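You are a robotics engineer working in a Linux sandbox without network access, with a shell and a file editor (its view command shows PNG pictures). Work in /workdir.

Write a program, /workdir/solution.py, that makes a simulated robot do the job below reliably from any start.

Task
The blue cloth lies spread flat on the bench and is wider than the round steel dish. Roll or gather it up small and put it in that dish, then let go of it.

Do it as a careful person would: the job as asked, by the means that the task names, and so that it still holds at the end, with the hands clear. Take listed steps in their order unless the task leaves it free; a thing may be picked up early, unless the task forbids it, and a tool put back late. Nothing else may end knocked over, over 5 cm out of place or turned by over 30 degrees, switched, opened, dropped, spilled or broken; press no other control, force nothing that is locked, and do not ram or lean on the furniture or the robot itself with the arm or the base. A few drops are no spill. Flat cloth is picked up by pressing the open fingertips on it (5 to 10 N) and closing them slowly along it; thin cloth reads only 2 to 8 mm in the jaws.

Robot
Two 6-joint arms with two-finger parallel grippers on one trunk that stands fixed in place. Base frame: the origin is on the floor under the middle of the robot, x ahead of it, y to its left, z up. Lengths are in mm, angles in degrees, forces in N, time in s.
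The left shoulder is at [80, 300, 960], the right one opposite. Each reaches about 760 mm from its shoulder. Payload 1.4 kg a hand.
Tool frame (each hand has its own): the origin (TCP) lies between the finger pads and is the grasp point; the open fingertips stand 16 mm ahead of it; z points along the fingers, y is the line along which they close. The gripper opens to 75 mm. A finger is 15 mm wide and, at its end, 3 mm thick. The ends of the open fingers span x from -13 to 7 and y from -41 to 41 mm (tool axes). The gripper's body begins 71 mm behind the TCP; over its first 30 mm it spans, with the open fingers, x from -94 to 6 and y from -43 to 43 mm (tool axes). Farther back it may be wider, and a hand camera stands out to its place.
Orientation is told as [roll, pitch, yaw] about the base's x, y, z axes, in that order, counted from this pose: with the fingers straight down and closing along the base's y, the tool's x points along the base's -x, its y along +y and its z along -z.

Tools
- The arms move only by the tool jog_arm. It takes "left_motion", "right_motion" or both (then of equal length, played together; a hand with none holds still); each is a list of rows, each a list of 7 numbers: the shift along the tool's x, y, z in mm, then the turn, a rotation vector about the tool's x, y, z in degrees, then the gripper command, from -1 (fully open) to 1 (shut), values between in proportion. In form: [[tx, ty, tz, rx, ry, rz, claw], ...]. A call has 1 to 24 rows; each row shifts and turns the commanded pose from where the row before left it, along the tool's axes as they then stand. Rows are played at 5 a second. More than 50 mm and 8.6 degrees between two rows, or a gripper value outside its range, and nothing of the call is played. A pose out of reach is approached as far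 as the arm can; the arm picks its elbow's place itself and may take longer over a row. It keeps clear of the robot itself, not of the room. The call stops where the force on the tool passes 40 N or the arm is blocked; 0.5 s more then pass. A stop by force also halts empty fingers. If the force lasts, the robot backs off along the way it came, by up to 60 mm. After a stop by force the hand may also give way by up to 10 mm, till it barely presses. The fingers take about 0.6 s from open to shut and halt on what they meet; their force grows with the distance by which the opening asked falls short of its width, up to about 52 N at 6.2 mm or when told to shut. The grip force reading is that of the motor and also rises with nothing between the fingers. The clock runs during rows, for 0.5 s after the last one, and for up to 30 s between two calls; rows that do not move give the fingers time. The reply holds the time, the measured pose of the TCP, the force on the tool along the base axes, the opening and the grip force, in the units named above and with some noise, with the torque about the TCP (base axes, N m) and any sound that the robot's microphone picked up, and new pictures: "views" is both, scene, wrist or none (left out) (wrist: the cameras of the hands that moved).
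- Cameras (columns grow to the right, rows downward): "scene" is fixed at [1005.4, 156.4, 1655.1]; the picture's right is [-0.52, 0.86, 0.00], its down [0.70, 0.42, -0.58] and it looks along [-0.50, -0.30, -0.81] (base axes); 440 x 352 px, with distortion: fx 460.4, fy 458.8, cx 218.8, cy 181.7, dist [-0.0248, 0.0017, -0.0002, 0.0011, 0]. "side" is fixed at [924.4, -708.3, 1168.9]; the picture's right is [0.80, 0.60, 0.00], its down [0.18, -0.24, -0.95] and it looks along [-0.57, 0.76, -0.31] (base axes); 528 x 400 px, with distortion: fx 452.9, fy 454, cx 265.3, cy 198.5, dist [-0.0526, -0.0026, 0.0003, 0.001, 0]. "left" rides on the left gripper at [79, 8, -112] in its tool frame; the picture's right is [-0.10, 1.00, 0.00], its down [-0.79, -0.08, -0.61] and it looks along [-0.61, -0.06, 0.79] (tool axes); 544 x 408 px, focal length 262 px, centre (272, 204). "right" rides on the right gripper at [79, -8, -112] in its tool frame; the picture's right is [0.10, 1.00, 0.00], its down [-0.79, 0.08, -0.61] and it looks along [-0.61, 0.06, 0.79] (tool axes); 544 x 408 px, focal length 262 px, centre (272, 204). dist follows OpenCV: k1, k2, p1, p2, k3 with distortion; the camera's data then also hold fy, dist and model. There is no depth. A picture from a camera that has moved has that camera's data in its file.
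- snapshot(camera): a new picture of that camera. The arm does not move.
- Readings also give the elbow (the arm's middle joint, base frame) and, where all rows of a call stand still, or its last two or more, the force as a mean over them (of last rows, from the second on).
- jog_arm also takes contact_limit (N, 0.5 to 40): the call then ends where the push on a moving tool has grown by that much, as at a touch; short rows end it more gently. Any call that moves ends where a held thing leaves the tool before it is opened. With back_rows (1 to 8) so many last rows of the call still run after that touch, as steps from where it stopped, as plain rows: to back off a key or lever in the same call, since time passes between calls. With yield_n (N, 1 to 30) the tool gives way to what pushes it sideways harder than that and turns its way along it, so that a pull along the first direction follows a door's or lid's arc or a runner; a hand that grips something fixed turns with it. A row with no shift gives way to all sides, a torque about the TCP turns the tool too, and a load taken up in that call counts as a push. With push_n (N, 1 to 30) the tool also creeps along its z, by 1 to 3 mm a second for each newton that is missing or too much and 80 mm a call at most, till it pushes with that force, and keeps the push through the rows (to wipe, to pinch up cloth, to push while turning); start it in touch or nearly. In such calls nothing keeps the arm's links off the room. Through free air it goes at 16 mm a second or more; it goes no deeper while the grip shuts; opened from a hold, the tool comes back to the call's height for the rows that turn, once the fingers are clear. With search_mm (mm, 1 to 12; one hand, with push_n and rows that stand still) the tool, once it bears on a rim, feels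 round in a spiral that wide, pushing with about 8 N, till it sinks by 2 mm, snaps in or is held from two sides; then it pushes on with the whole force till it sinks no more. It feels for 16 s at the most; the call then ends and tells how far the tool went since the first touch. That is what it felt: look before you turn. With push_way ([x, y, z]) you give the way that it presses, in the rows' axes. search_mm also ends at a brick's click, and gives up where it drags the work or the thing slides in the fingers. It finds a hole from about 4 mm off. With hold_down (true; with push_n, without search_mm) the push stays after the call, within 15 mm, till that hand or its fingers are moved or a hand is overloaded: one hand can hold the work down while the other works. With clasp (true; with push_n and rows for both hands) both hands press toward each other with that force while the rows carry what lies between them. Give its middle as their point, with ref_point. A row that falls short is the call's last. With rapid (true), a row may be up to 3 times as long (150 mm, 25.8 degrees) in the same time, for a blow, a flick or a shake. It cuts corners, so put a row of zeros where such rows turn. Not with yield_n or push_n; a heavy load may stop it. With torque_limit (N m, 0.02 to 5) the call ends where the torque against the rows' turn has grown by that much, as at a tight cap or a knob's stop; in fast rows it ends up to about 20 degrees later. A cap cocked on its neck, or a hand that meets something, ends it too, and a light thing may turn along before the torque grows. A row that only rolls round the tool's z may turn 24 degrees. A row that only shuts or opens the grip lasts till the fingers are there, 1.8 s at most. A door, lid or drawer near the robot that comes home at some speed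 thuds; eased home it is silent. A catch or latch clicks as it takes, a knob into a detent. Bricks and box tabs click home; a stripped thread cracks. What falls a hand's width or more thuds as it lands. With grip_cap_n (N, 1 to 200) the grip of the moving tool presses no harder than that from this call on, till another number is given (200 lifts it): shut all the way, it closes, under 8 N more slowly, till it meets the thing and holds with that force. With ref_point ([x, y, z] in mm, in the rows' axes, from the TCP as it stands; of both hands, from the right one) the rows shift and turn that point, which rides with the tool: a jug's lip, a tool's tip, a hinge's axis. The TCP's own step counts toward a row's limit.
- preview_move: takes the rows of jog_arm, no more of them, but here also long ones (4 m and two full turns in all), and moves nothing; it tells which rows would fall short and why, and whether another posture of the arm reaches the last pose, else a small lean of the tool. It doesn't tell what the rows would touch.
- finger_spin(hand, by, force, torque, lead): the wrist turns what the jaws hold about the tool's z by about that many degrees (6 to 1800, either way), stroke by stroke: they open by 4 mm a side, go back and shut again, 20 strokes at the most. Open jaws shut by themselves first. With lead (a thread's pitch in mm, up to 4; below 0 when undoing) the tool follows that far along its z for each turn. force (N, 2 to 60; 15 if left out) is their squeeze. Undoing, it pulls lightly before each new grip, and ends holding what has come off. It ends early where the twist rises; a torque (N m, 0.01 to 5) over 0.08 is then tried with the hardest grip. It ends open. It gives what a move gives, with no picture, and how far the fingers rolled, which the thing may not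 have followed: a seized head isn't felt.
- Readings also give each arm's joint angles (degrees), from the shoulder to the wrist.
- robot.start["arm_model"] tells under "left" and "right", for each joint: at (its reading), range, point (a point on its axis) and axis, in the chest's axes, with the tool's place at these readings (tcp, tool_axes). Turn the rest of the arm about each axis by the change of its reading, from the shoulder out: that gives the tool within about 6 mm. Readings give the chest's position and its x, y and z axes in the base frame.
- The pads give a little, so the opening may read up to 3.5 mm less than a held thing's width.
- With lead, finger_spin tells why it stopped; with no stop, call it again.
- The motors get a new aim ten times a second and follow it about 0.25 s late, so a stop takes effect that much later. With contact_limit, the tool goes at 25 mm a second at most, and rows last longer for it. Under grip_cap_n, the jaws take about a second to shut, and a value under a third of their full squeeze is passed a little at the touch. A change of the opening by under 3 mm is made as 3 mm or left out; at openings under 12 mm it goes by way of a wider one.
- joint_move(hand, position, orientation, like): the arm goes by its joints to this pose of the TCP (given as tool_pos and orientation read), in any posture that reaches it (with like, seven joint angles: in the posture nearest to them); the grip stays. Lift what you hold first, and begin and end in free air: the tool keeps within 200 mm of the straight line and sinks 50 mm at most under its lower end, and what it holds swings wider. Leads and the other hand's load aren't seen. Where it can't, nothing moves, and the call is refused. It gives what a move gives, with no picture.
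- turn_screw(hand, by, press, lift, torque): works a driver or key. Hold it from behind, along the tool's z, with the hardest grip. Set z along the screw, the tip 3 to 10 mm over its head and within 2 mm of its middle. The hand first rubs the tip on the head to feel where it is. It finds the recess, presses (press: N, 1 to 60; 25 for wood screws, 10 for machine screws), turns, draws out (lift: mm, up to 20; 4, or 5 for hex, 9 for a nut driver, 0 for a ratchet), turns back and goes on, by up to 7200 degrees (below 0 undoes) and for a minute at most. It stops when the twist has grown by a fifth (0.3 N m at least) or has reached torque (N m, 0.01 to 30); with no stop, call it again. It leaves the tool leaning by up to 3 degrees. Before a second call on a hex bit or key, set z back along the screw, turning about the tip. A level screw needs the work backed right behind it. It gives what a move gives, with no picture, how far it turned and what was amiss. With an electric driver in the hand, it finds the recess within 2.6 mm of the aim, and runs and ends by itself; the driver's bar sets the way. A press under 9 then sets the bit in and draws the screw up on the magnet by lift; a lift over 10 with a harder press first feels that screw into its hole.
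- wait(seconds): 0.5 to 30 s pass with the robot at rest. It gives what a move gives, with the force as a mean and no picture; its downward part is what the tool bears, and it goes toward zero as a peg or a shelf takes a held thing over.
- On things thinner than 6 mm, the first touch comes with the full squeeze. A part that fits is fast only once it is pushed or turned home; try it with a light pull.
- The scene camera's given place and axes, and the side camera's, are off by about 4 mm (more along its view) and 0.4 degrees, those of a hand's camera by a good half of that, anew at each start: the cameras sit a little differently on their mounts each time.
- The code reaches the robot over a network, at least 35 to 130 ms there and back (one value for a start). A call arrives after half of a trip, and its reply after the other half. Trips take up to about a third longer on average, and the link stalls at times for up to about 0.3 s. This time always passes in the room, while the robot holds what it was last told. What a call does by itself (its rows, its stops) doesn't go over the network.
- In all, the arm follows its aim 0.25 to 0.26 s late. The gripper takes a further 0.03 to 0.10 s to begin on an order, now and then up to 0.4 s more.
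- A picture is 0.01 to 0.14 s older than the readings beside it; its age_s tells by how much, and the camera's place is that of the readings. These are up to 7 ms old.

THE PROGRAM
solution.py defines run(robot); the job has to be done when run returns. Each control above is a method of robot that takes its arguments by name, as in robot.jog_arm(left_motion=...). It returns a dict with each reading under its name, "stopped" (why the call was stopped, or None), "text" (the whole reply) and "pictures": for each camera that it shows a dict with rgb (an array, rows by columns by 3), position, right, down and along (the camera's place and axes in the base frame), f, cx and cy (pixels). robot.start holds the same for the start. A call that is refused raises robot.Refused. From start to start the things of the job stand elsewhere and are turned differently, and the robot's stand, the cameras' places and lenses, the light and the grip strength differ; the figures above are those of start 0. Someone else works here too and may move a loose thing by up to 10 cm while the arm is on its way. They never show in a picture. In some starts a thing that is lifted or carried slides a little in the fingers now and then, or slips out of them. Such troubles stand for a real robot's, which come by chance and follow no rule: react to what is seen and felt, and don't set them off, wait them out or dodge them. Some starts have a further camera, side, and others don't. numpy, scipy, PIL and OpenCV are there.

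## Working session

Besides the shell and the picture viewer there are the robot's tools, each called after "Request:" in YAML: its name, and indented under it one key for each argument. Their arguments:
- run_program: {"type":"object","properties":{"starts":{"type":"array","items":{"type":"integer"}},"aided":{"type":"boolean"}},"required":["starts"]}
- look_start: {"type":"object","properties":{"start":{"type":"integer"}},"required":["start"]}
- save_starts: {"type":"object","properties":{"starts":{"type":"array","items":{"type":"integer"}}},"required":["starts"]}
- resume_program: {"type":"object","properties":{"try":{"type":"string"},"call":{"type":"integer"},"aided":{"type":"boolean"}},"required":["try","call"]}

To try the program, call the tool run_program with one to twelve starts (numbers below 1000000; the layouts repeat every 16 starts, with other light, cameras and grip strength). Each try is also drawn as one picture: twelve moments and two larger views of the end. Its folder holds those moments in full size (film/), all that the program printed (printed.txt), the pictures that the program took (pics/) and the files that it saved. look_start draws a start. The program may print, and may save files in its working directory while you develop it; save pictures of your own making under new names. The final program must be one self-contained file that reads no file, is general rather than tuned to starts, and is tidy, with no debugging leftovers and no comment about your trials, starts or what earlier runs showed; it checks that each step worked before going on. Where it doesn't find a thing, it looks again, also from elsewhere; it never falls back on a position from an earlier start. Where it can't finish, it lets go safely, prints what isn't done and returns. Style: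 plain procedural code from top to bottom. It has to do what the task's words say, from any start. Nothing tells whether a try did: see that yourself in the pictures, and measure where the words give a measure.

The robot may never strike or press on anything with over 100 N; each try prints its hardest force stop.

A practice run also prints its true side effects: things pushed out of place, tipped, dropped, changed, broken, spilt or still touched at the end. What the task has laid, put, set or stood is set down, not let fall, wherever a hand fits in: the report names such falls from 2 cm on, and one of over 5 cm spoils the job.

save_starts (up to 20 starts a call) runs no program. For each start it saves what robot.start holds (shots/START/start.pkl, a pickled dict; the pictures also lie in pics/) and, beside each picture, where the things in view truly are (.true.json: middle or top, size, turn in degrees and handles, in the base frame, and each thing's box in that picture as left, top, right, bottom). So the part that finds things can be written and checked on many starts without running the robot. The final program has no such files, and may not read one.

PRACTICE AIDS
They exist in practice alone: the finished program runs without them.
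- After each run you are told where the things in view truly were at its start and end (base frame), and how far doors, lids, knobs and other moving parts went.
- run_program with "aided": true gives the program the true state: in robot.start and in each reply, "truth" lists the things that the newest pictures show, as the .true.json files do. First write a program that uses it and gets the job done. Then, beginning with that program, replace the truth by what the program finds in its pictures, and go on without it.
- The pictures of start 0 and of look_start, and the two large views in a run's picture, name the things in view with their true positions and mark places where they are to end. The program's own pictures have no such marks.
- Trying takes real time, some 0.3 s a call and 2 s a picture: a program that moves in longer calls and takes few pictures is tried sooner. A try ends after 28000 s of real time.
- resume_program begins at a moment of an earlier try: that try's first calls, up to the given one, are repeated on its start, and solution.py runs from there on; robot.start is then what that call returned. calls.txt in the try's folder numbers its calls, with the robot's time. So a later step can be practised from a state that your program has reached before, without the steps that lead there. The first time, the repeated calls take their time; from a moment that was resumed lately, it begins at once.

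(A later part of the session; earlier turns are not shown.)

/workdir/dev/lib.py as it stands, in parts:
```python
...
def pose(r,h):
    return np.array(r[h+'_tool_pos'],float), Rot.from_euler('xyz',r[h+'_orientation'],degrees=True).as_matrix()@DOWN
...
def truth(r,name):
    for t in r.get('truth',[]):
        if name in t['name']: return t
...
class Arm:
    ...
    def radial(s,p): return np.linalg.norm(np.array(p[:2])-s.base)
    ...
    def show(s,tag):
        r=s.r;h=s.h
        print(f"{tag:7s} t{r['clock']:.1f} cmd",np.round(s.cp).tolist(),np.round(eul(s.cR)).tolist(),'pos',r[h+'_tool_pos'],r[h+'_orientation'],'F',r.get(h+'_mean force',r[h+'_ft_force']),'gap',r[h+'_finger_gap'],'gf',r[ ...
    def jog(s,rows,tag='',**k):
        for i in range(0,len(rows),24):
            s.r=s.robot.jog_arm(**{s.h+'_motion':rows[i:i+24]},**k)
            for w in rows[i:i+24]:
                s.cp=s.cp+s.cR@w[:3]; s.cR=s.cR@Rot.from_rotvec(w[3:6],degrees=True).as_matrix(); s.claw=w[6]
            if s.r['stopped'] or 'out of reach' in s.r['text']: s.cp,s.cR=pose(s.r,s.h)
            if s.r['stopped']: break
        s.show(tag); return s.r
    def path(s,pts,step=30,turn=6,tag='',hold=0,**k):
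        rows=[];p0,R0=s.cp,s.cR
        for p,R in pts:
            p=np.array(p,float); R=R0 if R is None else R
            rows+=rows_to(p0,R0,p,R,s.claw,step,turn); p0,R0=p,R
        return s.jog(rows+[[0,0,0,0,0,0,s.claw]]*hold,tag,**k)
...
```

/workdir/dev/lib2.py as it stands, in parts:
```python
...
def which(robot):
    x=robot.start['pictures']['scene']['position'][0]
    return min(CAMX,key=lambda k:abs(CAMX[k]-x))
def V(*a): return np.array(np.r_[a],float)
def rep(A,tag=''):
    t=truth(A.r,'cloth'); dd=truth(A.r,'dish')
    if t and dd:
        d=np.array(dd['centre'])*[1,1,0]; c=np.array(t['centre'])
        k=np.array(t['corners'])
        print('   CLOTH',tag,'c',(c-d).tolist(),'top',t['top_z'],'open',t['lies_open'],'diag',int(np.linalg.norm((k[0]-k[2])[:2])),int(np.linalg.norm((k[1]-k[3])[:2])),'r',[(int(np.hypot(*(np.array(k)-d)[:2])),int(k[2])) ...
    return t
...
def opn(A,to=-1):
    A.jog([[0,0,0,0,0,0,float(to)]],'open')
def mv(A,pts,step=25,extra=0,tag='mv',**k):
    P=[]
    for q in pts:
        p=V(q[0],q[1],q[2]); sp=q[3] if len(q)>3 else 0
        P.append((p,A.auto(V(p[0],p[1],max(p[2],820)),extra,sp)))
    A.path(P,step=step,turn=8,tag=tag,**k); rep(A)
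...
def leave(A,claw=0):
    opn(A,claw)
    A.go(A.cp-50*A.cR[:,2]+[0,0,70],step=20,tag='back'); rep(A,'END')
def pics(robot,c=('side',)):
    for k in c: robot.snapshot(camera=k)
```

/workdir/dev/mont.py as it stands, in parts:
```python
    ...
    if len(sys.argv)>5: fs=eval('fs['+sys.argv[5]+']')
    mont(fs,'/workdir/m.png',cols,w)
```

Request:
run_program:
  starts: [17,33,49,81,97,113]
  aided: true

```text
start 17: the program ran to its end; ended at 35 s after 14 calls; force stops 0; side effects: none; picture: runs/005_start17/film.png
truly, at the start (base frame, mm): microfibre cloth middle [646.0, 172.0, 803.0], its own corners [[541.0, 307.0, 803.0], [509.0, 76.0, 804.0], [744.0, 42.0, 803.0], [775.0, 273.0, 803.0]], 100% lying open; steel parts dish middle [589.0, -87.0, 821.0], turned 122.0 degrees
truly, at the end (base frame, mm): microfibre cloth middle [589.0, -78.0, 835.0], its own corners [[554.0, -44.0, 820.0], [522.0, -110.0, 847.0], [608.0, -82.0, 818.0], [556.0, -36.0, 816.0]], 26% lying open; steel parts dish middle [589.0, -87.0, 821.0], turned 122.0 degrees; sponge middle [807.0, -27.0, 816.0]; tester switch middle [814.0, -197.0, 858.0], slid to 0.0 (shut 0.0, open 22.0); bench steel scourer middle [825.0, 105.0, 818.0]; element tester middle [858.0, -214.0, 825.0], turned -97.0 degrees; right bench drawer middle [789.0, -143.0, 656.0], slid to 0.0 (shut 0.0, open 605.0); test probe middle [810.0, -334.0, 811.0], turned 173.0 degrees; cross-head screwdriver middle [907.0, -6.0, 812.0], turned -95.0 degrees
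truly, parts that move: right bench drawer slides from 0 (shut) to 605 (open) mm: 0 at the start, 0 to 0 on the way, 0 at the end; tester switch slides from 0 (shut) to 22 (open) mm: 0 at the start, 0 to 0 on the way, 0 at the end
strategy 17
mv      t3.0 cmd [631.0, 175.0, 850.0] [0.0, -30.0, -12.0] pos [628.5, 176.7, 851.6] [-0.1, -29.6, -11.9] F [-12.5, 2.4, -1.1] gap 74.9 gf 0.0 q [12.2, 60.2, 0.0, 45.5, 44.7, 90.1, 0.3]  
   CLOTH  c [57.0, 259.0, 803.0] top 805.0 open 1.0 diag 331 333 r [(405, 803), (396, 803), (181, 804), (201, 803)] own [(396, 803), (181, 804), (201, 803), (405, 803)] dish [589.0, -87.0, 821.0]
press   t4.8 cmd [631.0, 175.0, 778.0] [0.0, -29.0, -12.0] pos [649.3, 172.8, 819.8] [0.1, -34.5, -12.1] F [-5.7, 0.6, 7.3] gap 74.9 gf 0.0 q [12.2, 62.4, 0.0, 50.3, 32.8, 90.2, 0.1]  
   CLOTH  c [67.0, 257.0, 803.0] top 819.0 open 1.0 diag 330 328 r [(404, 803), (394, 803), (188, 804), (196, 803)] own [(394, 803), (188, 804), (196, 803), (404, 803)] dish [589.0, -87.0, 821.0]
close   t17.8 cmd [631.0, 175.0, 778.0] [0.0, -29.0, -12.0] pos [654.8, 174.6, 817.9] [1.0, -35.5, -12.6] F [0.25, 0.29, 7.14] gap 8.4 gf 10.0 q [12.1, 63.0, 0.0, 50.0, 31.4, 90.8, -0.4]  
mv      t24.6 cmd [589.0, -87.0, 900.0] [0.0, -50.0, -36.0] pos [589.6, -85.6, 906.2] [-0.3, -50.3, -35.8] F [-12.9, 8.7, -2.0] gap 7.6 gf 7.9 q [36.1, 58.8, 0.0, 45.6, 25.2, 90.0, 0.2]  
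   CLOTH  c [4.0, -4.0, 849.0] top 909.0 open 0.29 diag 168 163 r [(83, 849), (82, 847), (85, 858), (81, 858)] own [(52, 817), (55, 822), (34, 817), (53, 817)] dish [589.0, -87.0, 821.0]
mv      t32.1 cmd [589.0, -87.0, 825.0] [-0.0, -46.0, -36.0] pos [593.8, -95.1, 843.5] [-0.2, -49.1, -36.4] F [-10.7, 6.8, 2.3] gap 7.6 gf 7.7 q [36.5, 66.0, 0.0, 45.3, 19.6, 89.9, 0.1]  
   CLOTH  c [5.0, 1.0, 833.0] top 864.0 open 0.26 diag 140 140 r [(71, 851), (71, 853), (69, 860), (69, 848)] own [(47, 819), (67, 843), (26, 817), (60, 817)] dish [589.0, -87.0, 821.0]
open    t33.2 cmd [589.0, -87.0, 825.0] [-0.0, -46.0, -36.0] pos [593.5, -94.8, 843.4] [-0.1, -49.0, -36.4] F [-0.75, -0.06, 1.55] gap 37.6 gf 0.1 q [36.5, 66.0, 0.0, 45.4, 19.6, 89.9, 0.1]  
back    t35.0 cmd [560.0, -66.0, 930.0] [-0.0, -46.0, -36.0] pos [560.9, -69.0, 922.7] [-0.1, -45.9, -36.4] F [9.2, -6.5, 0.1] gap 37.6 gf 0.0 q [36.4, 52.0, 0.0, 52.0, 30.1, 89.8, -0.1]  
   CLOTH END c [0.0, 9.0, 835.0] top 863.0 open 0.26 diag 143 143 r [(66, 840), (72, 848), (76, 855), (70, 849)] own [(55, 820), (70, 847), (19, 818), (60, 816)] dish [589.0, -87.0, 821.0]

start 33: the program ran to its end; ended at 27 s after 18 calls; force stops 0; side effects: none; picture: runs/005_start33/film.png
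truly, at the start (base frame, mm): microfibre cloth middle [646.0, 172.0, 803.0], its own corners [[541.0, 307.0, 803.0], [509.0, 76.0, 804.0], [744.0, 42.0, 803.0], [775.0, 274.0, 803.0]], 100% lying open; steel parts dish middle [589.0, -87.0, 821.0], turned 122.0 degrees
truly, at the end (base frame, mm): microfibre cloth middle [621.0, -107.0, 838.0], its own corners [[564.0, -33.0, 817.0], [610.0, -48.0, 817.0], [629.0, -63.0, 817.0], [657.0, -17.0, 821.0]], 33% lying open; steel parts dish middle [589.0, -87.0, 821.0], turned 122.0 degrees; sponge middle [807.0, -26.0, 816.0]; tester switch middle [814.0, -197.0, 858.0], slid to 0.0 (shut 0.0, open 22.0); bench steel scourer middle [825.0, 105.0, 818.0]; element tester middle [858.0, -213.0, 825.0], turned -97.0 degrees; right bench drawer middle [789.0, -142.0, 656.0], slid to 0.0 (shut 0.0, open 605.0); cross-head screwdriver middle [907.0, -6.0, 812.0], turned -95.0 degrees; test probe middle [811.0, -334.0, 811.0], turned 173.0 degrees
truly, parts that move: tester switch slides from 0 (shut) to 22 (open) mm: 0 at the start, 0 to 0 on the way, 0 at the end; right bench drawer slides from 0 (shut) to 605 (open) mm: 0 at the start, 0 to 0 on the way, 0 at the end
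.5, 0.3]  
mv      t12.9 cmd [646.0, 172.0, 1170.0] [0.0, -70.0, -12.0] pos [647.8, 175.8, 1155.2] [-0.8, -67.9, -10.8] F [-6.1, 1.6, -5.7] gap 4.5 gf 57.1 q [12.0, 33.5, 0.0, 45.4, 33.2, 90.3, 0.4]  
   CLOTH  c [83.0, 259.0, 1051.0] top 1180.0 open 0.21 diag 161 160 r [(338, 980), (347, 1004), (193, 985), (187, 965)] own [(271, 1137), (298, 986), (248, 905), (300, 1004)] dish [589.0, -87.0, 821.0]
mv      t16.4 cmd [589.0, -87.0, 1170.0] [-0.0, -82.0, -36.0] pos [588.4, -81.0, 1168.1] [-2.7, -80.8, -32.5] F [-7.45, 5.63, -4.9] gap 4.5 gf 56.6 q [35.9, 38.1, 0.0, 46.7, 14.4, 90.7, 0.5]  
   CLOTH  c [14.0, -9.0, 1065.0] top 1191.0 open 0.21 diag 160 160 r [(87, 992), (77, 1015), (76, 1005), (83, 987)] own [(4, 1147), (23, 998), (50, 920), (25, 1016)] dish [589.0, -87.0, 821.0]
mv      t19.2 cmd [601.0, -71.0, 1020.0] [-0.0, -61.0, -34.0] pos [600.0, -70.5, 1029.0] [0.0, -62.0, -33.9] F [1.7, -2.6, 1.9] gap 4.5 gf 56.8 q [34.6, 47.5, 0.0, 46.6, 23.9, 90.6, 0.3]  
   CLOTH  c [36.0, 2.0, 921.0] top 1049.0 open 0.23 diag 152 146 r [(112, 851), (94, 876), (46, 847), (61, 825)] own [(20, 1006), (60, 856), (16, 817), (61, 873)] dish [589.0, -87.0, 821.0]
mv      t21.1 cmd [571.0, -111.0, 950.0] [-0.0, -54.0, -39.0] pos [574.7, -107.8, 956.6] [0.2, -54.4, -38.0] F [-10.1, 8.6, -2.4] gap 4.5 gf 56.9 q [38.5, 54.7, 0.0, 44.5, 26.4, 90.6, 0.3]  
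   CLOTH  c [36.0, -22.0, 867.0] top 973.0 open 0.28 diag 156 170 r [(113, 813), (95, 828), (63, 831), (103, 854)] own [(20, 933), (48, 817), (48, 817), (95, 828)] dish [589.0, -87.0, 821.0]
mv      t23.9 cmd [589.0, -87.0, 835.0] [-0.0, -47.0, -36.0] pos [598.0, -83.8, 856.1] [0.1, -49.2, -35.2] F [-2.4, 3.3, 1.7] gap 4.5 gf 56.8 q [35.6, 64.0, 0.0, 46.5, 20.3, 90.3, 0.2]  
   CLOTH  c [39.0, -22.0, 839.0] top 875.0 open 0.27 diag 159 171 r [(119, 814), (98, 827), (63, 830), (105, 849)] own [(15, 833), (43, 817), (46, 817), (98, 827)] dish [589.0, -87.0, 821.0]
open    t25.1 cmd [589.0, -87.0, 835.0] [-0.0, -47.0, -36.0] pos [597.3, -84.4, 855.3] [0.1, -49.1, -35.6] F [0.03, 0.68, 2.73] gap 37.5 gf 0.0 q [35.6, 64.0, 0.0, 46.6, 20.3, 90.2, 0.0]  
back    t26.9 cmd [559.0, -65.0, 939.0] [-0.0, -47.0, -36.0] pos [562.6, -63.9, 931.5] [0.1, -46.8, -36.0] F [11.2, -6.9, 0.3] gap 37.5 gf 0.0 q [35.9, 50.4, 0.0, 53.4, 29.5, 90.1, -0.1]  
   CLOTH END c [32.0, -20.0, 838.0] top 872.0 open 0.33 diag 164 169 r [(119, 814), (97, 821), (45, 822), (104, 851)] own [(59, 817), (44, 817), (46, 817), (97, 821)] dish [589.0, -87.0, 821.0]

start 49: the program ran to its end; ended at 31 s after 18 calls; force stops 0; side effects: none; picture: runs/005_start49/film.png
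truly, at the start (base frame, mm): microfibre cloth middle [646.0, 172.0, 803.0], its own corners [[541.0, 307.0, 803.0], [509.0, 76.0, 804.0], [744.0, 42.0, 803.0], [775.0, 273.0, 803.0]], 100% lying open; steel parts dish middle [589.0, -87.0, 821.0], turned 122.0 degrees
truly, at the end (base frame, mm): microfibre cloth middle [617.0, -85.0, 842.0], its own corners [[551.0, -79.0, 836.0], [555.0, -74.0, 817.0], [635.0, -98.0, 819.0], [624.0, -33.0, 831.0]], 25% lying open; steel parts dish middle [589.0, -87.0, 821.0], turned 122.0 degrees; sponge middle [807.0, -27.0, 816.0]; tester switch middle [814.0, -197.0, 858.0], slid to 0.0 (shut 0.0, open 22.0); bench steel scourer middle [825.0, 105.0, 818.0]; element tester middle [858.0, -214.0, 825.0], turned -97.0 degrees; right bench drawer middle [789.0, -143.0, 656.0], slid to 0.0 (shut 0.0, open 605.0); test probe middle [810.0, -334.0, 811.0], turned 173.0 degrees; cross-head screwdriver middle [907.0, -6.0, 812.0], turned -95.0 degrees
truly, parts that move: right bench drawer slides from 0 (shut) to 605 (open) mm: 0 at the start, 0 to 0 on the way, 0 at the end; tester switch slides from 0 (shut) to 22 (open) mm: 0 at the start, 0 to 0 on the way, 0 at the end
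 48.1, 60.5, 91.1, -0.1]  
mv      t16.5 cmd [646.0, 172.0, 1120.0] [0.0, -62.0, -12.0] pos [645.3, 171.7, 1106.7] [0.3, -60.1, -12.4] F [7.6, -1.2, 2.0] gap 6.4 gf 5.9 q [12.4, 37.0, 0.0, 44.9, 38.0, 90.2, 0.0]  
   CLOTH  c [87.0, 261.0, 1029.0] top 1131.0 open 0.22 diag 155 125 r [(273, 952), (325, 956), (303, 1042), (218, 952)] own [(253, 1025), (254, 1013), (226, 913), (312, 922)] dish [589.0, -87.0, 821.0]
mv      t20.1 cmd [589.0, -87.0, 1120.0] [-0.0, -74.0, -36.0] pos [584.7, -81.7, 1118.7] [-1.0, -73.1, -34.9] F [-8.62, 6.37, -4.67] gap 6.4 gf 5.9 q [36.1, 39.8, 0.0, 48.3, 18.8, 90.1, 0.3]  
   CLOTH  c [23.0, -7.0, 1042.0] top 1142.0 open 0.21 diag 128 155 r [(104, 974), (61, 1045), (50, 975), (97, 967)] own [(18, 1039), (18, 1027), (61, 929), (40, 934)] dish [589.0, -87.0, 821.0]
mv      t22.8 cmd [605.0, -99.0, 990.0] [-0.0, -62.0, -36.0] pos [601.9, -96.8, 992.0] [-0.2, -61.5, -35.8] F [-5.8, 4.0, -0.1] gap 6.4 gf 5.7 q [36.2, 52.8, 0.0, 45.2, 20.5, 90.1, 0.2]  
   CLOTH  c [37.0, -17.0, 911.0] top 1012.0 open 0.21 diag 149 116 r [(111, 832), (84, 841), (46, 927), (58, 836)] own [(23, 907), (25, 895), (37, 818), (57, 822)] dish [589.0, -87.0, 821.0]
mv      t24.7 cmd [565.0, -69.0, 930.0] [0.0, -45.0, -36.0] pos [565.1, -69.5, 939.3] [-0.1, -46.2, -36.1] F [-0.4, -0.6, 1.0] gap 6.4 gf 5.8 q [36.2, 53.1, 0.0, 46.3, 34.4, 89.9, 0.0]  
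   CLOTH  c [20.0, -8.0, 868.0] top 955.0 open 0.24 diag 125 160 r [(90, 838), (70, 868), (59, 818), (91, 836)] own [(37, 849), (34, 836), (51, 824), (62, 825)] dish [589.0, -87.0, 821.0]
mv      t27.3 cmd [589.0, -87.0, 835.0] [-0.0, -47.0, -36.0] pos [596.0, -92.5, 855.8] [-0.1, -50.2, -36.0] F [1.8, -1.5, 1.4] gap 6.4 gf 5.9 q [36.2, 64.2, 0.0, 46.7, 18.9, 90.1, 0.1]  
   CLOTH  c [33.0, -9.0, 838.0] top 882.0 open 0.24 diag 128 146 r [(81, 844), (65, 835), (59, 821), (90, 838)] own [(31, 838), (27, 817), (51, 818), (60, 822)] dish [589.0, -87.0, 821.0]
open    t28.5 cmd [589.0, -87.0, 835.0] [-0.0, -47.0, -36.0] pos [594.4, -91.1, 851.4] [-0.2, -49.3, -36.0] F [-5.62, 4.0, 1.9] gap 37.2 gf 0.2 q [36.2, 64.5, 0.0, 46.5, 19.6, 90.0, 0.2]  
back    t30.3 cmd [559.0, -65.0, 939.0] [-0.0, -47.0, -36.0] pos [559.8, -66.4, 928.2] [-0.2, -46.2, -36.1] F [8.0, -6.7, -0.8] gap 37.4 gf 0.0 q [36.2, 50.7, 0.0, 53.2, 29.8, 89.9, 0.0]  
   CLOTH END c [28.0, 2.0, 842.0] top 890.0 open 0.25 diag 124 153 r [(81, 841), (73, 849), (49, 820), (86, 835)] own [(38, 836), (36, 817), (47, 819), (64, 831)] dish [589.0, -87.0, 821.0]

start 81: the program ran to its end; ended at 40 s after 21 calls; force stops 0; side effects: none; picture: runs/005_start81/film.png
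truly, at the start (base frame, mm): microfibre cloth middle [646.0, 172.0, 803.0], its own corners [[541.0, 307.0, 803.0], [509.0, 76.0, 804.0], [744.0, 42.0, 803.0], [775.0, 274.0, 803.0]], 100% lying open; steel parts dish middle [589.0, -87.0, 821.0], turned 122.0 degrees
truly, at the end (base frame, mm): microfibre cloth middle [593.0, -79.0, 837.0], its own corners [[577.0, -51.0, 852.0], [551.0, -77.0, 885.0], [607.0, -70.0, 817.0], [611.0, -63.0, 816.0]], 23% lying open; steel parts dish middle [589.0, -87.0, 821.0], turned 122.0 degrees; sponge middle [807.0, -26.0, 816.0]; tester switch middle [814.0, -197.0, 858.0], slid to 0.0 (shut 0.0, open 22.0); bench steel scourer middle [825.0, 105.0, 818.0]; element tester middle [858.0, -213.0, 825.0], turned -97.0 degrees; right bench drawer middle [789.0, -142.0, 656.0], slid to 0.0 (shut 0.0, open 605.0); test probe middle [811.0, -334.0, 811.0], turned 173.0 degrees; cross-head screwdriver middle [907.0, -6.0, 812.0], turned -95.0 degrees
truly, parts that move: right bench drawer slides from 0 (shut) to 605 (open) mm: 0 at the start, 0 to 0 on the way, 0 at the end; tester switch slides from 0 (shut) to 22 (open) mm: 0 at the start, 0 to 0 on the way, 0 at the end
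 -87.0, 821.0]
   CLOTH  c [141.0, 243.0, 811.0] top 854.0 open 0.4 diag 235 229 r [(390, 815), (382, 806), (158, 807), (190, 803)] own [(319, 819), (271, 822), (190, 803), (400, 803)] dish [589.0, -87.0, 821.0]
mv      t22.3 cmd [715.0, 159.0, 850.0] [-0.0, -51.0, -12.0] pos [711.1, 159.8, 851.3] [0.1, -50.5, -12.2] F [-5.8, 1.2, -0.3] gap 74.8 gf 0.1 q [12.2, 64.7, 0.0, 46.9, 17.9, 90.1, 0.0]  
   CLOTH  c [141.0, 243.0, 811.0] top 854.0 open 0.4 diag 235 229 r [(390, 815), (382, 806), (158, 807), (190, 803)] own [(319, 819), (271, 822), (190, 803), (400, 803)] dish [589.0, -87.0, 821.0]
press   t24.4 cmd [715.0, 159.0, 778.0] [-0.0, -50.0, -12.0] pos [732.6, 155.0, 823.6] [0.1, -56.0, -12.1] F [-5.6, 1.1, 6.3] gap 74.8 gf 0.1 q [12.2, 69.7, 0.0, 47.1, 7.1, 90.1, 0.0]  
   CLOTH  c [155.0, 241.0, 811.0] top 856.0 open 0.37 diag 234 226 r [(394, 808), (382, 808), (160, 807), (198, 803)] own [(322, 816), (273, 821), (198, 803), (404, 803)] dish [589.0, -87.0, 821.0]
close   t28.1 cmd [715.0, 159.0, 778.0] [-0.0, -50.0, -12.0] pos [736.0, 157.3, 823.3] [0.6, -56.7, -12.2] F [-2.34, 0.54, 4.85] gap 12.0 gf 55.2 q [12.0, 70.3, 0.0, 46.5, 6.5, 90.4, -0.1]  
mv      t33.5 cmd [589.0, -87.0, 1020.0] [0.0, -61.0, -36.0] pos [589.4, -81.3, 1023.3] [0.1, -61.0, -34.2] F [-7.15, 4.94, -2.73] gap 11.6 gf 53.1 q [36.1, 47.4, 0.0, 47.3, 24.3, 91.7, 0.9]  
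   CLOTH  c [11.0, 0.0, 985.0] top 1056.0 open 0.14 diag 112 109 r [(64, 978), (42, 1036), (48, 924), (67, 1020)] own [(33, 1000), (42, 1036), (26, 910), (34, 911)] dish [589.0, -87.0, 821.0]
mv      t36.7 cmd [589.0, -87.0, 825.0] [-0.0, -46.0, -36.0] pos [596.4, -89.7, 851.7] [0.1, -49.1, -34.7] F [-5.0, 2.2, 4.4] gap 11.6 gf 52.9 q [36.3, 65.1, 0.0, 45.2, 20.7, 91.3, 1.0]  
   CLOTH  c [16.0, 4.0, 835.0] top 881.0 open 0.2 diag 121 125 r [(68, 845), (57, 825), (54, 828), (68, 854)] own [(28, 839), (27, 872), (28, 816), (32, 815)] dish [589.0, -87.0, 821.0]
open    t37.7 cmd [589.0, -87.0, 825.0] [-0.0, -46.0, -36.0] pos [595.6, -91.4, 851.0] [-0.6, -49.3, -35.0] F [0.16, -0.43, 3.57] gap 37.6 gf 0.1 q [36.2, 65.0, 0.0, 45.7, 19.9, 90.2, 0.8]  
back    t39.4 cmd [560.0, -66.0, 930.0] [-0.0, -46.0, -36.0] pos [563.8, -65.5, 924.5] [-0.4, -46.0, -35.4] F [10.4, -9.3, 0.8] gap 37.6 gf 0.0 q [35.9, 51.9, 0.0, 51.8, 30.2, 90.0, 0.4]  
   CLOTH END c [4.0, 8.0, 837.0] top 885.0 open 0.23 diag 133 133 r [(67, 840), (67, 848), (66, 837), (69, 853)] own [(37, 852), (39, 885), (24, 817), (32, 816)] dish [589.0, -87.0, 821.0]

start 97: the program ran to its end; ended at 44 s after 22 calls; force stops 0; side effects: none; picture: runs/005_start97/film.png
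truly, at the start (base frame, mm): microfibre cloth middle [646.0, 172.0, 803.0], its own corners [[541.0, 307.0, 803.0], [509.0, 76.0, 804.0], [744.0, 42.0, 803.0], [775.0, 273.0, 803.0]], 100% lying open; steel parts dish middle [589.0, -87.0, 821.0], turned 122.0 degrees
truly, at the end (base frame, mm): microfibre cloth middle [591.0, -81.0, 843.0], its own corners [[533.0, -55.0, 829.0], [594.0, -88.0, 817.0], [631.0, -94.0, 817.0], [635.0, -68.0, 817.0]], 22% lying open; steel parts dish middle [589.0, -87.0, 821.0], turned 122.0 degrees; sponge middle [807.0, -27.0, 816.0]; tester switch middle [814.0, -197.0, 858.0], slid to 0.0 (shut 0.0, open 22.0); bench steel scourer middle [825.0, 105.0, 818.0]; element tester middle [858.0, -214.0, 825.0], turned -97.0 degrees; right bench drawer middle [789.0, -143.0, 656.0], slid to 0.0 (shut 0.0, open 605.0); cross-head screwdriver middle [907.0, -6.0, 812.0], turned -95.0 degrees; test probe middle [810.0, -334.0, 811.0], turned 173.0 degrees
truly, parts that move: right bench drawer slides from 0 (shut) to 605 (open) mm: 0 at the start, 0 to 0 on the way, 0 at the end; tester switch slides from 0 (shut) to 22 (open) mm: 0 at the start, 0 to 0 on the way, 0 at the end
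[589.0, -87.0, 821.0]
   CLOTH  c [17.0, 269.0, 821.0] top 867.0 open 0.31 diag 150 170 r [(287, 805), (342, 808), (329, 804), (189, 810)] own [(329, 804), (236, 806), (268, 803), (310, 803)] dish [589.0, -87.0, 821.0]
mv      t21.6 cmd [601.0, 183.0, 900.0] [0.0, -27.0, -12.0] pos [598.8, 181.5, 908.7] [0.0, -27.4, -12.5] F [-2.9, 0.7, 0.4] gap 75.0 gf 0.0 q [12.4, 52.2, 0.0, 46.9, 53.5, 90.0, -0.1]  
   CLOTH  c [17.0, 269.0, 821.0] top 867.0 open 0.31 diag 150 170 r [(287, 805), (342, 808), (329, 804), (189, 810)] own [(329, 804), (236, 806), (268, 803), (310, 803)] dish [589.0, -87.0, 821.0]
press   t24.2 cmd [601.0, 183.0, 790.0] [0.0, -22.0, -12.0] pos [609.8, 180.2, 822.7] [-0.1, -25.0, -12.4] F [-10.0, 1.6, 6.4] gap 75.0 gf 0.1 q [12.3, 60.9, 0.0, 49.6, 44.6, 89.8, -0.1]  
   CLOTH  c [21.0, 267.0, 817.0] top 857.0 open 0.32 diag 160 170 r [(289, 805), (343, 807), (321, 804), (185, 809)] own [(321, 804), (237, 804), (268, 803), (311, 802)] dish [589.0, -87.0, 821.0]
close   t28.2 cmd [601.0, 183.0, 790.0] [0.0, -22.0, -12.0] pos [617.6, 177.7, 822.7] [-0.3, -27.0, -12.3] F [-5.48, 1.3, 5.92] gap 13.6 gf 56.5 q [12.3, 61.0, 0.0, 49.9, 42.2, 89.6, 0.0]  
mv      t33.3 cmd [589.0, -87.0, 1000.0] [0.0, -59.0, -36.0] pos [587.9, -75.5, 999.1] [-0.8, -57.7, -33.0] F [-9.38, 6.88, -3.42] gap 13.0 gf 55.6 q [35.7, 48.4, 0.0, 48.7, 25.2, 91.5, 1.4]  
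   CLOTH  c [5.0, 13.0, 981.0] top 1051.0 open 0.16 diag 119 110 r [(78, 1008), (64, 935), (44, 903), (52, 932)] own [(46, 902), (13, 874), (38, 996), (39, 944)] dish [589.0, -87.0, 821.0]
mv      t36.4 cmd [589.0, -87.0, 825.0] [0.0, -46.0, -36.0] pos [594.6, -84.9, 846.1] [-0.3, -48.2, -33.8] F [-3.2, 1.7, 2.5] gap 13.0 gf 55.2 q [36.0, 64.9, 0.0, 46.4, 20.5, 91.4, 1.5]  
   CLOTH  c [11.0, 4.0, 841.0] top 898.0 open 0.21 diag 150 119 r [(91, 851), (61, 823), (60, 823), (59, 819)] own [(59, 818), (19, 816), (49, 838), (47, 817)] dish [589.0, -87.0, 821.0]
open    t42.0 cmd [589.0, -87.0, 825.0] [0.0, -46.0, -36.0] pos [594.2, -86.0, 843.2] [0.0, -48.0, -35.1] F [-4.91, 3.57, 1.87] gap 37.9 gf 0.0 q [36.0, 65.4, 0.0, 46.0, 20.6, 90.6, 0.6]  
back    t43.8 cmd [560.0, -66.0, 930.0] [0.0, -46.0, -36.0] pos [563.6, -64.8, 925.3] [-0.1, -46.1, -35.4] F [8.1, -6.0, 0.5] gap 37.9 gf 0.0 q [36.0, 51.6, 0.0, 52.3, 30.0, 90.3, 0.4]  
   CLOTH END c [2.0, 6.0, 843.0] top 900.0 open 0.22 diag 145 123 r [(83, 853), (61, 824), (63, 831), (62, 824)] own [(64, 829), (5, 817), (42, 817), (49, 817)] dish [589.0, -87.0, 821.0]

start 113: the program ran to its end; ended at 43 s after 21 calls; force stops 0; side effects: cloth is still touched; picture: runs/005_start113/film.png
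truly, at the start (base frame, mm): microfibre cloth middle [646.0, 172.0, 803.0], its own corners [[541.0, 307.0, 803.0], [509.0, 76.0, 804.0], [744.0, 42.0, 803.0], [775.0, 273.0, 803.0]], 100% lying open; steel parts dish middle [589.0, -87.0, 821.0], turned 122.0 degrees
truly, at the end (base frame, mm): microfibre cloth middle [570.0, -70.0, 923.0], its own corners [[614.0, -75.0, 913.0], [591.0, -89.0, 817.0], [617.0, -126.0, 903.0], [616.0, -71.0, 951.0]], 17% lying open; steel parts dish middle [589.0, -87.0, 821.0], turned 122.0 degrees; sponge middle [807.0, -27.0, 816.0]; tester switch middle [814.0, -197.0, 858.0], slid to 0.0 (shut 0.0, open 22.0); bench steel scourer middle [825.0, 105.0, 818.0]; element tester middle [858.0, -214.0, 825.0], turned -97.0 degrees; right bench drawer middle [789.0, -143.0, 656.0], slid to 0.0 (shut 0.0, open 605.0); cross-head screwdriver middle [907.0, -6.0, 812.0], turned -95.0 degrees; test probe middle [810.0, -334.0, 811.0], turned 173.0 degrees
truly, parts that move: right bench drawer slides from 0 (shut) to 605 (open) mm: 0 at the start, 0 to 0 on the way, 0 at the end; tester switch slides from 0 (shut) to 22 (open) mm: 0 at the start, 0 to 0 on the way, 0 at the end
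5), (314, 810), (205, 810)] own [(328, 803), (319, 802), (297, 803), (309, 806)] dish [589.0, -87.0, 821.0]
mv      t26.5 cmd [567.0, 199.0, 900.0] [-0.0, -19.0, -11.0] pos [567.1, 198.7, 909.0] [0.3, -20.1, -11.4] F [-6.6, 1.0, 0.8] gap 74.6 gf 0.1 q [11.4, 50.8, 0.0, 47.8, 61.3, 90.3, 0.0]  
   CLOTH  c [-17.0, 285.0, 817.0] top 859.0 open 0.37 diag 203 155 r [(297, 803), (354, 805), (314, 810), (205, 810)] own [(328, 803), (319, 802), (297, 803), (309, 806)] dish [589.0, -87.0, 821.0]
press   t29.1 cmd [567.0, 199.0, 790.0] [-0.0, -13.0, -11.0] pos [571.6, 197.4, 824.3] [0.3, -15.2, -11.4] F [-10.8, 1.2, 8.4] gap 74.6 gf 0.1 q [11.5, 60.6, 0.0, 48.1, 56.1, 90.4, 0.1]  
   CLOTH  c [-13.0, 285.0, 814.0] top 845.0 open 0.37 diag 202 152 r [(297, 803), (353, 809), (313, 811), (204, 809)] own [(326, 803), (318, 801), (297, 803), (308, 806)] dish [589.0, -87.0, 821.0]
close   t31.9 cmd [567.0, 199.0, 790.0] [-0.0, -13.0, -11.0] pos [578.4, 200.9, 828.7] [1.0, -16.4, -11.4] F [3.4, -1.3, 2.4] gap 26.7 gf 7.7 q [11.1, 60.8, 0.0, 46.9, 55.9, 90.9, -0.3] stopped in row 5 (left hand): the held thing left the tool; the commanded pose is now the measured one 
mv      t37.1 cmd [589.0, -87.0, 1000.0] [0.0, -59.0, -36.0] pos [587.8, -75.8, 1034.7] [2.3, -60.7, -35.1] F [-7.31, 5.56, -2.87] gap 17.5 gf 49.4 q [36.3, 46.9, 0.0, 45.4, 27.0, 93.3, 0.6]  
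   CLOTH  c [3.0, 6.0, 1021.0] top 1073.0 open 0.17 diag 124 111 r [(63, 1039), (56, 1026), (63, 995), (67, 1052)] own [(53, 1020), (24, 1010), (73, 1014), (38, 1051)] dish [589.0, -87.0, 821.0]
mv      t40.1 cmd [589.0, -87.0, 825.0] [0.0, -46.0, -36.0] pos [599.0, -83.3, 866.9] [2.6, -49.1, -35.5] F [0.4, -1.2, 1.2] gap 17.5 gf 48.9 q [36.2, 63.9, 0.0, 44.0, 22.9, 93.1, 0.4]  
   CLOTH  c [14.0, 1.0, 853.0] top 901.0 open 0.19 diag 131 127 r [(79, 862), (50, 817), (53, 844), (77, 874)] own [(63, 842), (33, 836), (84, 832), (54, 874)] dish [589.0, -87.0, 821.0]
open    t41.2 cmd [589.0, -87.0, 825.0] [0.0, -46.0, -36.0] pos [598.5, -84.4, 867.0] [3.1, -49.1, -37.4] F [-2.63, 1.53, 0.79] gap 37.6 gf 0.5 q [36.1, 63.9, 0.0, 44.0, 22.9, 92.1, -0.9]  
back    t42.9 cmd [560.0, -66.0, 930.0] [0.0, -46.0, -36.0] pos [565.2, -62.1, 951.7] [3.0, -47.6, -37.8] F [3.3, -1.9, -1.7] gap 37.6 gf 0.1 q [36.2, 50.0, 0.0, 50.1, 32.3, 91.9, -1.1]  
   CLOTH END c [-19.0, 17.0, 923.0] top 976.0 open 0.17 diag 135 125 r [(52, 939), (71, 951), (95, 913), (62, 947)] own [(27, 913), (2, 817), (47, 903), (31, 951)] dish [589.0, -87.0, 821.0]
```

```bash
cd /workdir; cat > dev/multi.py <<'EOF'
import sys,glob,cv2,numpy as np,os
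n=int(sys.argv[1]); cam=sys.argv[2]; cols=int(sys.argv[3]); w=int(sys.argv[4])
ds=sorted(glob.glob('/workdir/runs/*'))[-n:]
import json
rows=[]
for d in ds:
    fs=sorted(glob.glob(f'{d}/pics/*_{cam}.png'))[1:][-(cols-1):]+sorted(glob.glob(f'{d}/pics/*_scene.png'))[-1:]
    ims=[]
    for f in fs:
        im=cv2.imread(f); h=cv2.cvtColor(im,cv2.COLOR_BGR2HSV)
        m=((h[...,0]>100)&(h[...,0]<125)&(h[...,1]>90)&(h[...,2]>60)).astype(np.uint8)
        k,l,st,ce=cv2.connectedComponentsWithStats(m)
        c=ce[1+np.argmax(st[1:,4])] if k>1 else np.array(im.shape[1::-1])/2
        S=170
        im=cv2.getRectSubPix(im,(S,S),(float(c[0]),float(c[1])))
        im=cv2.resize(im,(w,w),interpolation=cv2.INTER_CUBIC)
        cv2.putText(im,os.path.basename(d)+' '+os.path.basename(f)[:3],(3,14),0,.45,(0,255,255),1); ims.append(im)
    while len(ims)<cols: ims.insert(0,np.zeros((w,w,3),np.uint8))
    rows.append(np.hstack(ims))
cv2.imwrite('/workdir/m.png',np.vstack(rows))
EOF
for d in $(ls -d runs/* | tail -6); do echo $d; grep -E "^close" $d/printed.txt | grep -o "gap.*gf [0-9.]*"; grep CLOTH $d/printed.txt | tail -3| cut -c1-250; done; python3 dev/multi.py 6 side 7 240
```

```text
runs/005_start113
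gap 8.6 gf 7.2
gap 26.7 gf 7.7
   CLOTH  c [3.0, 6.0, 1021.0] top 1073.0 open 0.17 diag 124 111 r [(63, 1039), (56, 1026), (63, 995), (67, 1052)] own [(53, 1020), (24, 1010), (73, 1014), (38, 1051)] dish [589.0, -87.0, 821.0]
   CLOTH  c [14.0, 1.0, 853.0] top 901.0 open 0.19 diag 131 127 r [(79, 862), (50, 817), (53, 844), (77, 874)] own [(63, 842), (33, 836), (84, 832), (54, 874)] dish [589.0, -87.0, 821.0]
   CLOTH END c [-19.0, 17.0, 923.0] top 976.0 open 0.17 diag 135 125 r [(52, 939), (71, 951), (95, 913), (62, 947)] own [(27, 913), (2, 817), (47, 903), (31, 951)] dish [589.0, -87.0, 821.0]
runs/005_start17
gap 8.4 gf 10.0
   CLOTH  c [4.0, -4.0, 849.0] top 909.0 open 0.29 diag 168 163 r [(83, 849), (82, 847), (85, 858), (81, 858)] own [(52, 817), (55, 822), (34, 817), (53, 817)] dish [589.0, -87.0, 821.0]
   CLOTH  c [5.0, 1.0, 833.0] top 864.0 open 0.26 diag 140 140 r [(71, 851), (71, 853), (69, 860), (69, 848)] own [(47, 819), (67, 843), (26, 817), (60, 817)] dish [589.0, -87.0, 821.0]
   CLOTH END c [0.0, 9.0, 835.0] top 863.0 open 0.26 diag 143 143 r [(66, 840), (72, 848), (76, 855), (70, 849)] own [(55, 820), (70, 847), (19, 818), (60, 816)] dish [589.0, -87.0, 821.0]
runs/005_start33
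gap 5.5 gf 36.1
   CLOTH  c [36.0, -22.0, 867.0] top 973.0 open 0.28 diag 156 170 r [(113, 813), (95, 828), (63, 831), (103, 854)] own [(20, 933), (48, 817), (48, 817), (95, 828)] dish [589.0, -87.0, 821.0]
   CLOTH  c [39.0, -22.0, 839.0] top 875.0 open 0.27 diag 159 171 r [(119, 814), (98, 827), (63, 830), (105, 849)] own [(15, 833), (43, 817), (46, 817), (98, 827)] dish [589.0, -87.0, 821.0]
   CLOTH END c [32.0, -20.0, 838.0] top 872.0 open 0.33 diag 164 169 r [(119, 814), (97, 821), (45, 822), (104, 851)] own [(59, 817), (44, 817), (46, 817), (97, 821)] dish [589.0, -87.0, 821.0]
runs/005_start49
gap 6.6 gf 7.2
   CLOTH  c [20.0, -8.0, 868.0] top 955.0 open 0.24 diag 125 160 r [(90, 838), (70, 868), (59, 818), (91, 836)] own [(37, 849), (34, 836), (51, 824), (62, 825)] dish [589.0, -87.0, 821.0]
   CLOTH  c [33.0, -9.0, 838.0] top 882.0 open 0.24 diag 128 146 r [(81, 844), (65, 835), (59, 821), (90, 838)] own [(31, 838), (27, 817), (51, 818), (60, 822)] dish [589.0, -87.0, 821.0]
   CLOTH END c [28.0, 2.0, 842.0] top 890.0 open 0.25 diag 124 153 r [(81, 841), (73, 849), (49, 820), (86, 835)] own [(38, 836), (36, 817), (47, 819), (64, 831)] dish [589.0, -87.0, 821.0]
runs/005_start81
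gap 8.0 gf 20.1
gap 12.0 gf 55.2
   CLOTH  c [11.0, 0.0, 985.0] top 1056.0 open 0.14 diag 112 109 r [(64, 978), (42, 1036), (48, 924), (67, 1020)] own [(33, 1000), (42, 1036), (26, 910), (34, 911)] dish [589.0, -87.0, 821.0]
   CLOTH  c [16.0, 4.0, 835.0] top 881.0 open 0.2 diag 121 125 r [(68, 845), (57, 825), (54, 828), (68, 854)] own [(28, 839), (27, 872), (28, 816), (32, 815)] dish [589.0, -87.0, 821.0]
   CLOTH END c [4.0, 8.0, 837.0] top 885.0 open 0.23 diag 133 133 r [(67, 840), (67, 848), (66, 837), (69, 853)] own [(37, 852), (39, 885), (24, 817), (32, 816)] dish [589.0, -87.0, 821.0]
runs/005_start97
gap 4.5 gf 37.5
gap 13.6 gf 56.5
   CLOTH  c [5.0, 13.0, 981.0] top 1051.0 open 0.16 diag 119 110 r [(78, 1008), (64, 935), (44, 903), (52, 932)] own [(46, 902), (13, 874), (38, 996), (39, 944)] dish [589.0, -87.0, 821.0]
   CLOTH  c [11.0, 4.0, 841.0] top 898.0 open 0.21 diag 150 119 r [(91, 851), (61, 823), (60, 823), (59, 819)] own [(59, 818), (19, 816), (49, 838), (47, 817)] dish [589.0, -87.0, 821.0]
   CLOTH END c [2.0, 6.0, 843.0] top 900.0 open 0.22 diag 145 123 r [(83, 853), (61, 824), (63, 831), (62, 824)] own [(64, 829), (5, 817), (42, 817), (49, 817)] dish [589.0, -87.0, 821.0]
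```

View /workdir/m.png

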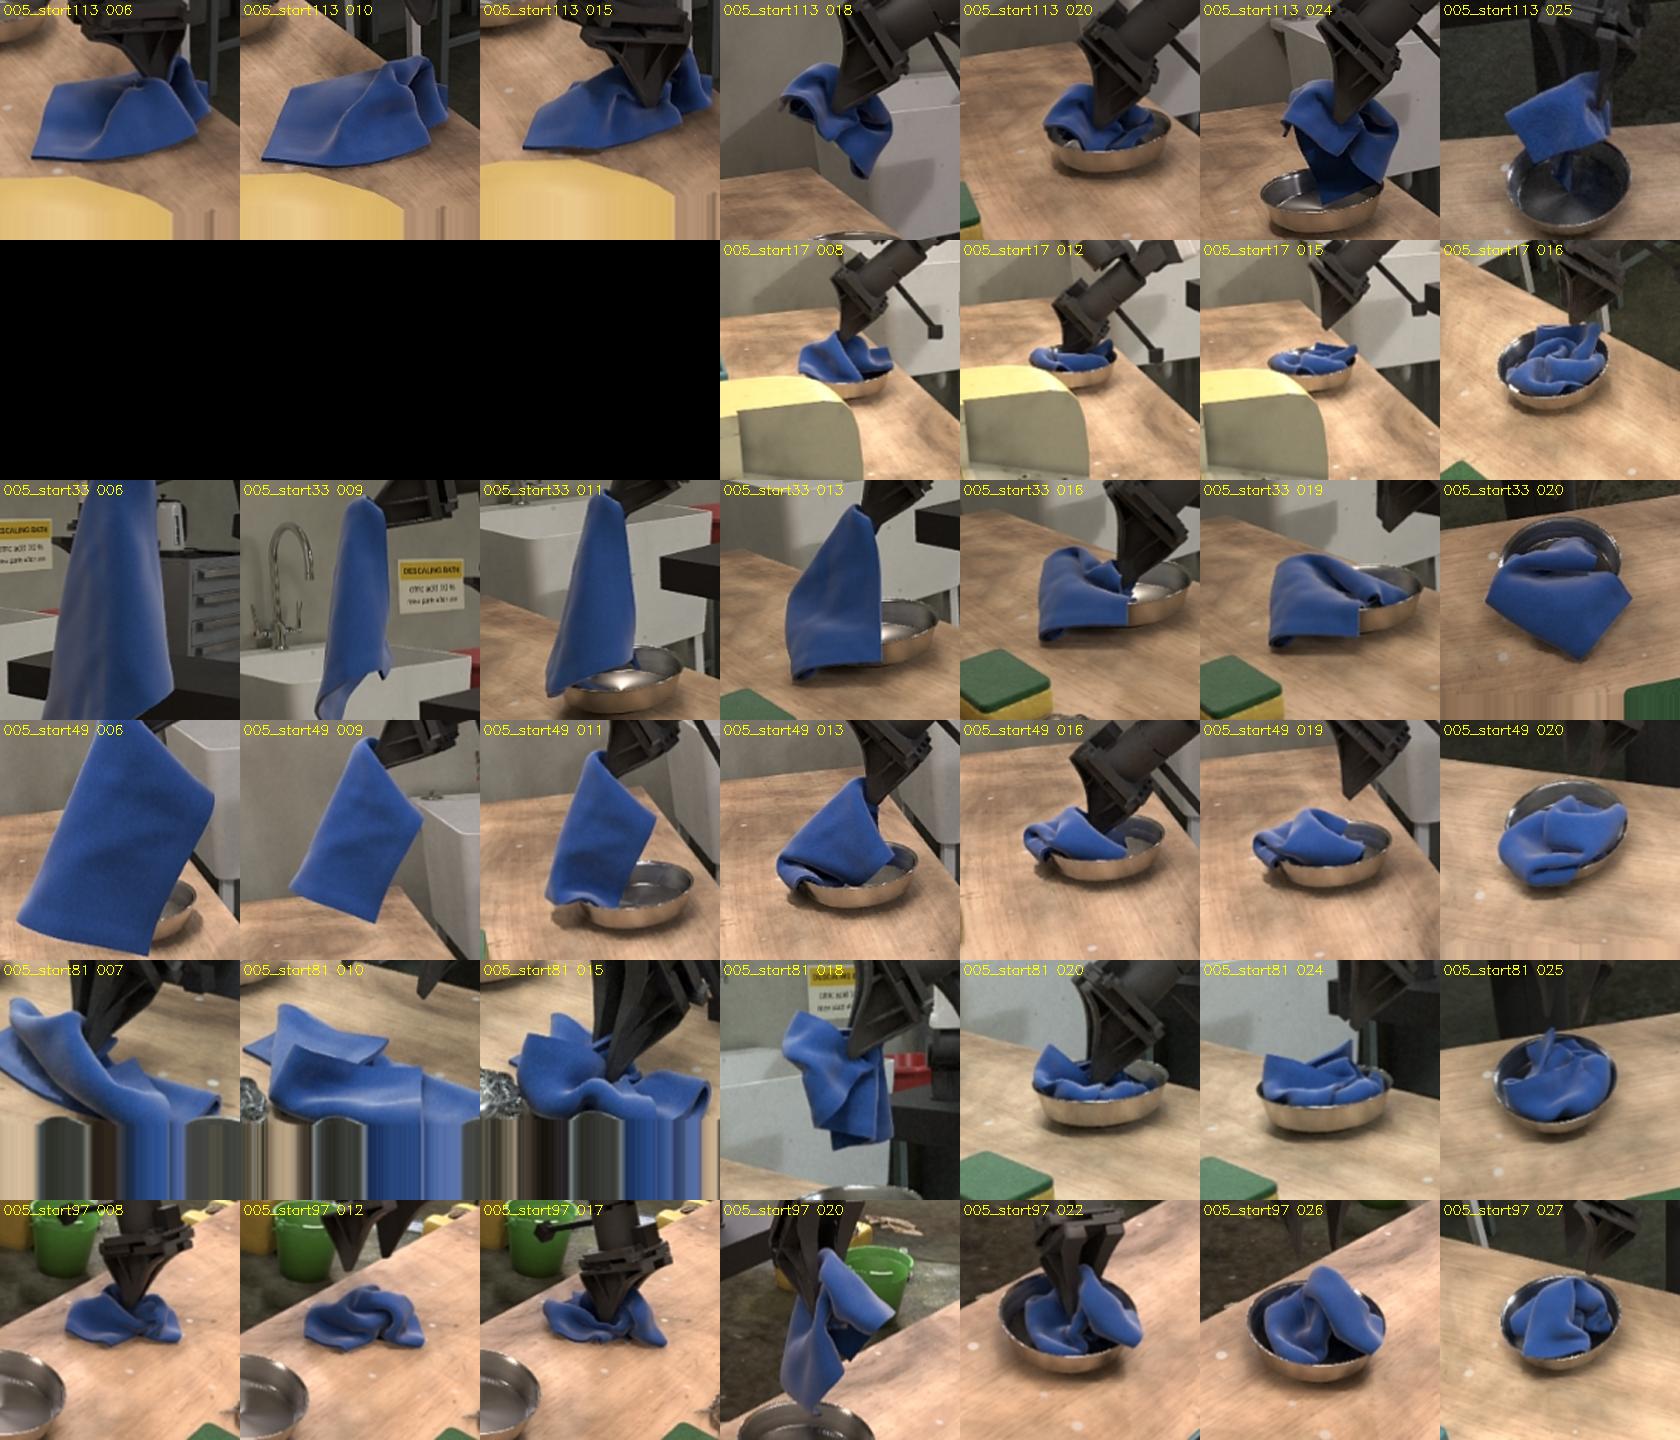

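```bash
cd /workdir; python3 - <<'EOF'
s=open('dev/lib.py').read()
s=s.replace("""            if s.r['stopped']: break
        s.show(tag)""","""            if s.r['stopped'] or 'out of reach' in s.r['text']: s.cp,s.cR=pose(s.r,s.h)
            if s.r['stopped']: break
        s.show(tag)""")
open('dev/lib.py','w').write(s)
EOF
cat > dev/e4.py <<'EOF'
def close2(A,mode):
    if mode==0:
        A.jog([[0,0,0,0,0,0,1.]],'close')
    if mode==1:
        A.jog([[1.5*(-1)**i,0,0,0,0,0,float(c)] for i,c in enumerate(np.linspace(A.claw,.4,9)[1:])]+[[0,0,0,0,0,0,1.]],'close')
    if mode==2:
        A.jog([[0,0,0,0,0,0,float(c)] for c in (-.6,-.2,.2,1)],'close')
    if mode==3:
        A.jog([[0,0,0,0,0,0,1.]],'close',grip_cap_n=15)
        A.jog([[0,0,0,0,0,0,1.]],'close',grip_cap_n=200)
    rep(A)
def pinch(A,xy,mode,zc=778,z0=870,back=15,spin=0):
    xy=np.array(xy[:2],float); u=(xy-A.base)/A.radial(xy); q=xy-back*u
    mv(A,[(*q,max(z0,min(A.cp[2],930)),spin),(*q,z0-20,spin)],step=40)
    mv(A,[(*q,zc,spin)],step=12,tag='press')
    close2(A,mode)
    return q
def stir(A,d,rho,turns,z0,z1,rho1=None,sgn=1,step=20):
    u=(d-A.base)/A.radial(d); v=V(-u[1],u[0]); T=turns*2*np.pi; rho1=rho if rho1 is None else rho1
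    mv(A,[(*(d+(rho+(rho1-rho)*a/T)*(np.cos(a)*u+sgn*np.sin(a)*v)),max(z1,z0-(z0-z1)*a/(.6*T))) for a in np.arange(0,T,.4)],step=step,tag='stir')
    mv(A,[(*d,z1),(*d,825)],step=step,tag='tamp')
def run(robot):
    s=robot.start; w=which(robot)
    t=truth(s,'cloth'); c=np.array(t['centre']); d=np.array(truth(s,'dish')['centre'])[:2]; K=np.array(t['own_corners'])
    A=Arm(robot,'left')
    if A.cp[2]<950: mv(A,[(*A.cp[:2],960)])
    P={17:(0,0,(35,2,890,850)),33:(1,0,(45,2,890,850)),49:(2,0,(45,3,900,865)),65:(3,0,(35,4,890,850)),81:(0,0,(45,2,870,835)),97:(1,0,(50,3,920,840,25)),
       113:(2,0,(30,3,880,835)),129:(3,0,(55,2,890,860,35)),145:(0,1,(35,2,890,850)),161:(1,1,(35,2,890,850)),177:(2,2,(35,2,890,850)),193:(3,2,(35,2,890,850))}[w]
    print('strategy',w,P)
    q=pinch(A,c,P[0]); mv(A,[(*q,850),(*q,1020)],tag='lift')
    if P[1]:
        h=q-[20,0]
        mv(A,[(*h,900)])
        if P[1]==2: stir(A,h,30,1.5,880,845)
        else: mv(A,[(*h,840)])
        pics(robot); opn(A); mv(A,[(*(q-[40,0]),920)]); pics(robot)
        q=pinch(A,rep(A)['centre'],P[0],790,z0=920,back=5); pics(robot); mv(A,[(*q,850),(*q,1020)],tag='lift')
    mv(A,[(*d,1020)]); pics(robot); mv(A,[(*d,max(900,P[2][2]))]); pics(robot)
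    stir(A,d,*P[2]); pics(robot)
    leave(A,-.4); pics(robot,('side','scene','left'))
EOF
cat dev/lib.py dev/lib2.py dev/e4.py > solution.py; cat >> solution.py <<'EOF'
_run=run
def run(robot):
    import io,contextlib
    b=io.StringIO()
    try:
        with contextlib.redirect_stdout(b): _run(robot)
    finally: open('log.txt','w').write(b.getvalue())
EOF
tail -7 solution.py > dev/quiet.py
```

```text
(no output)
```

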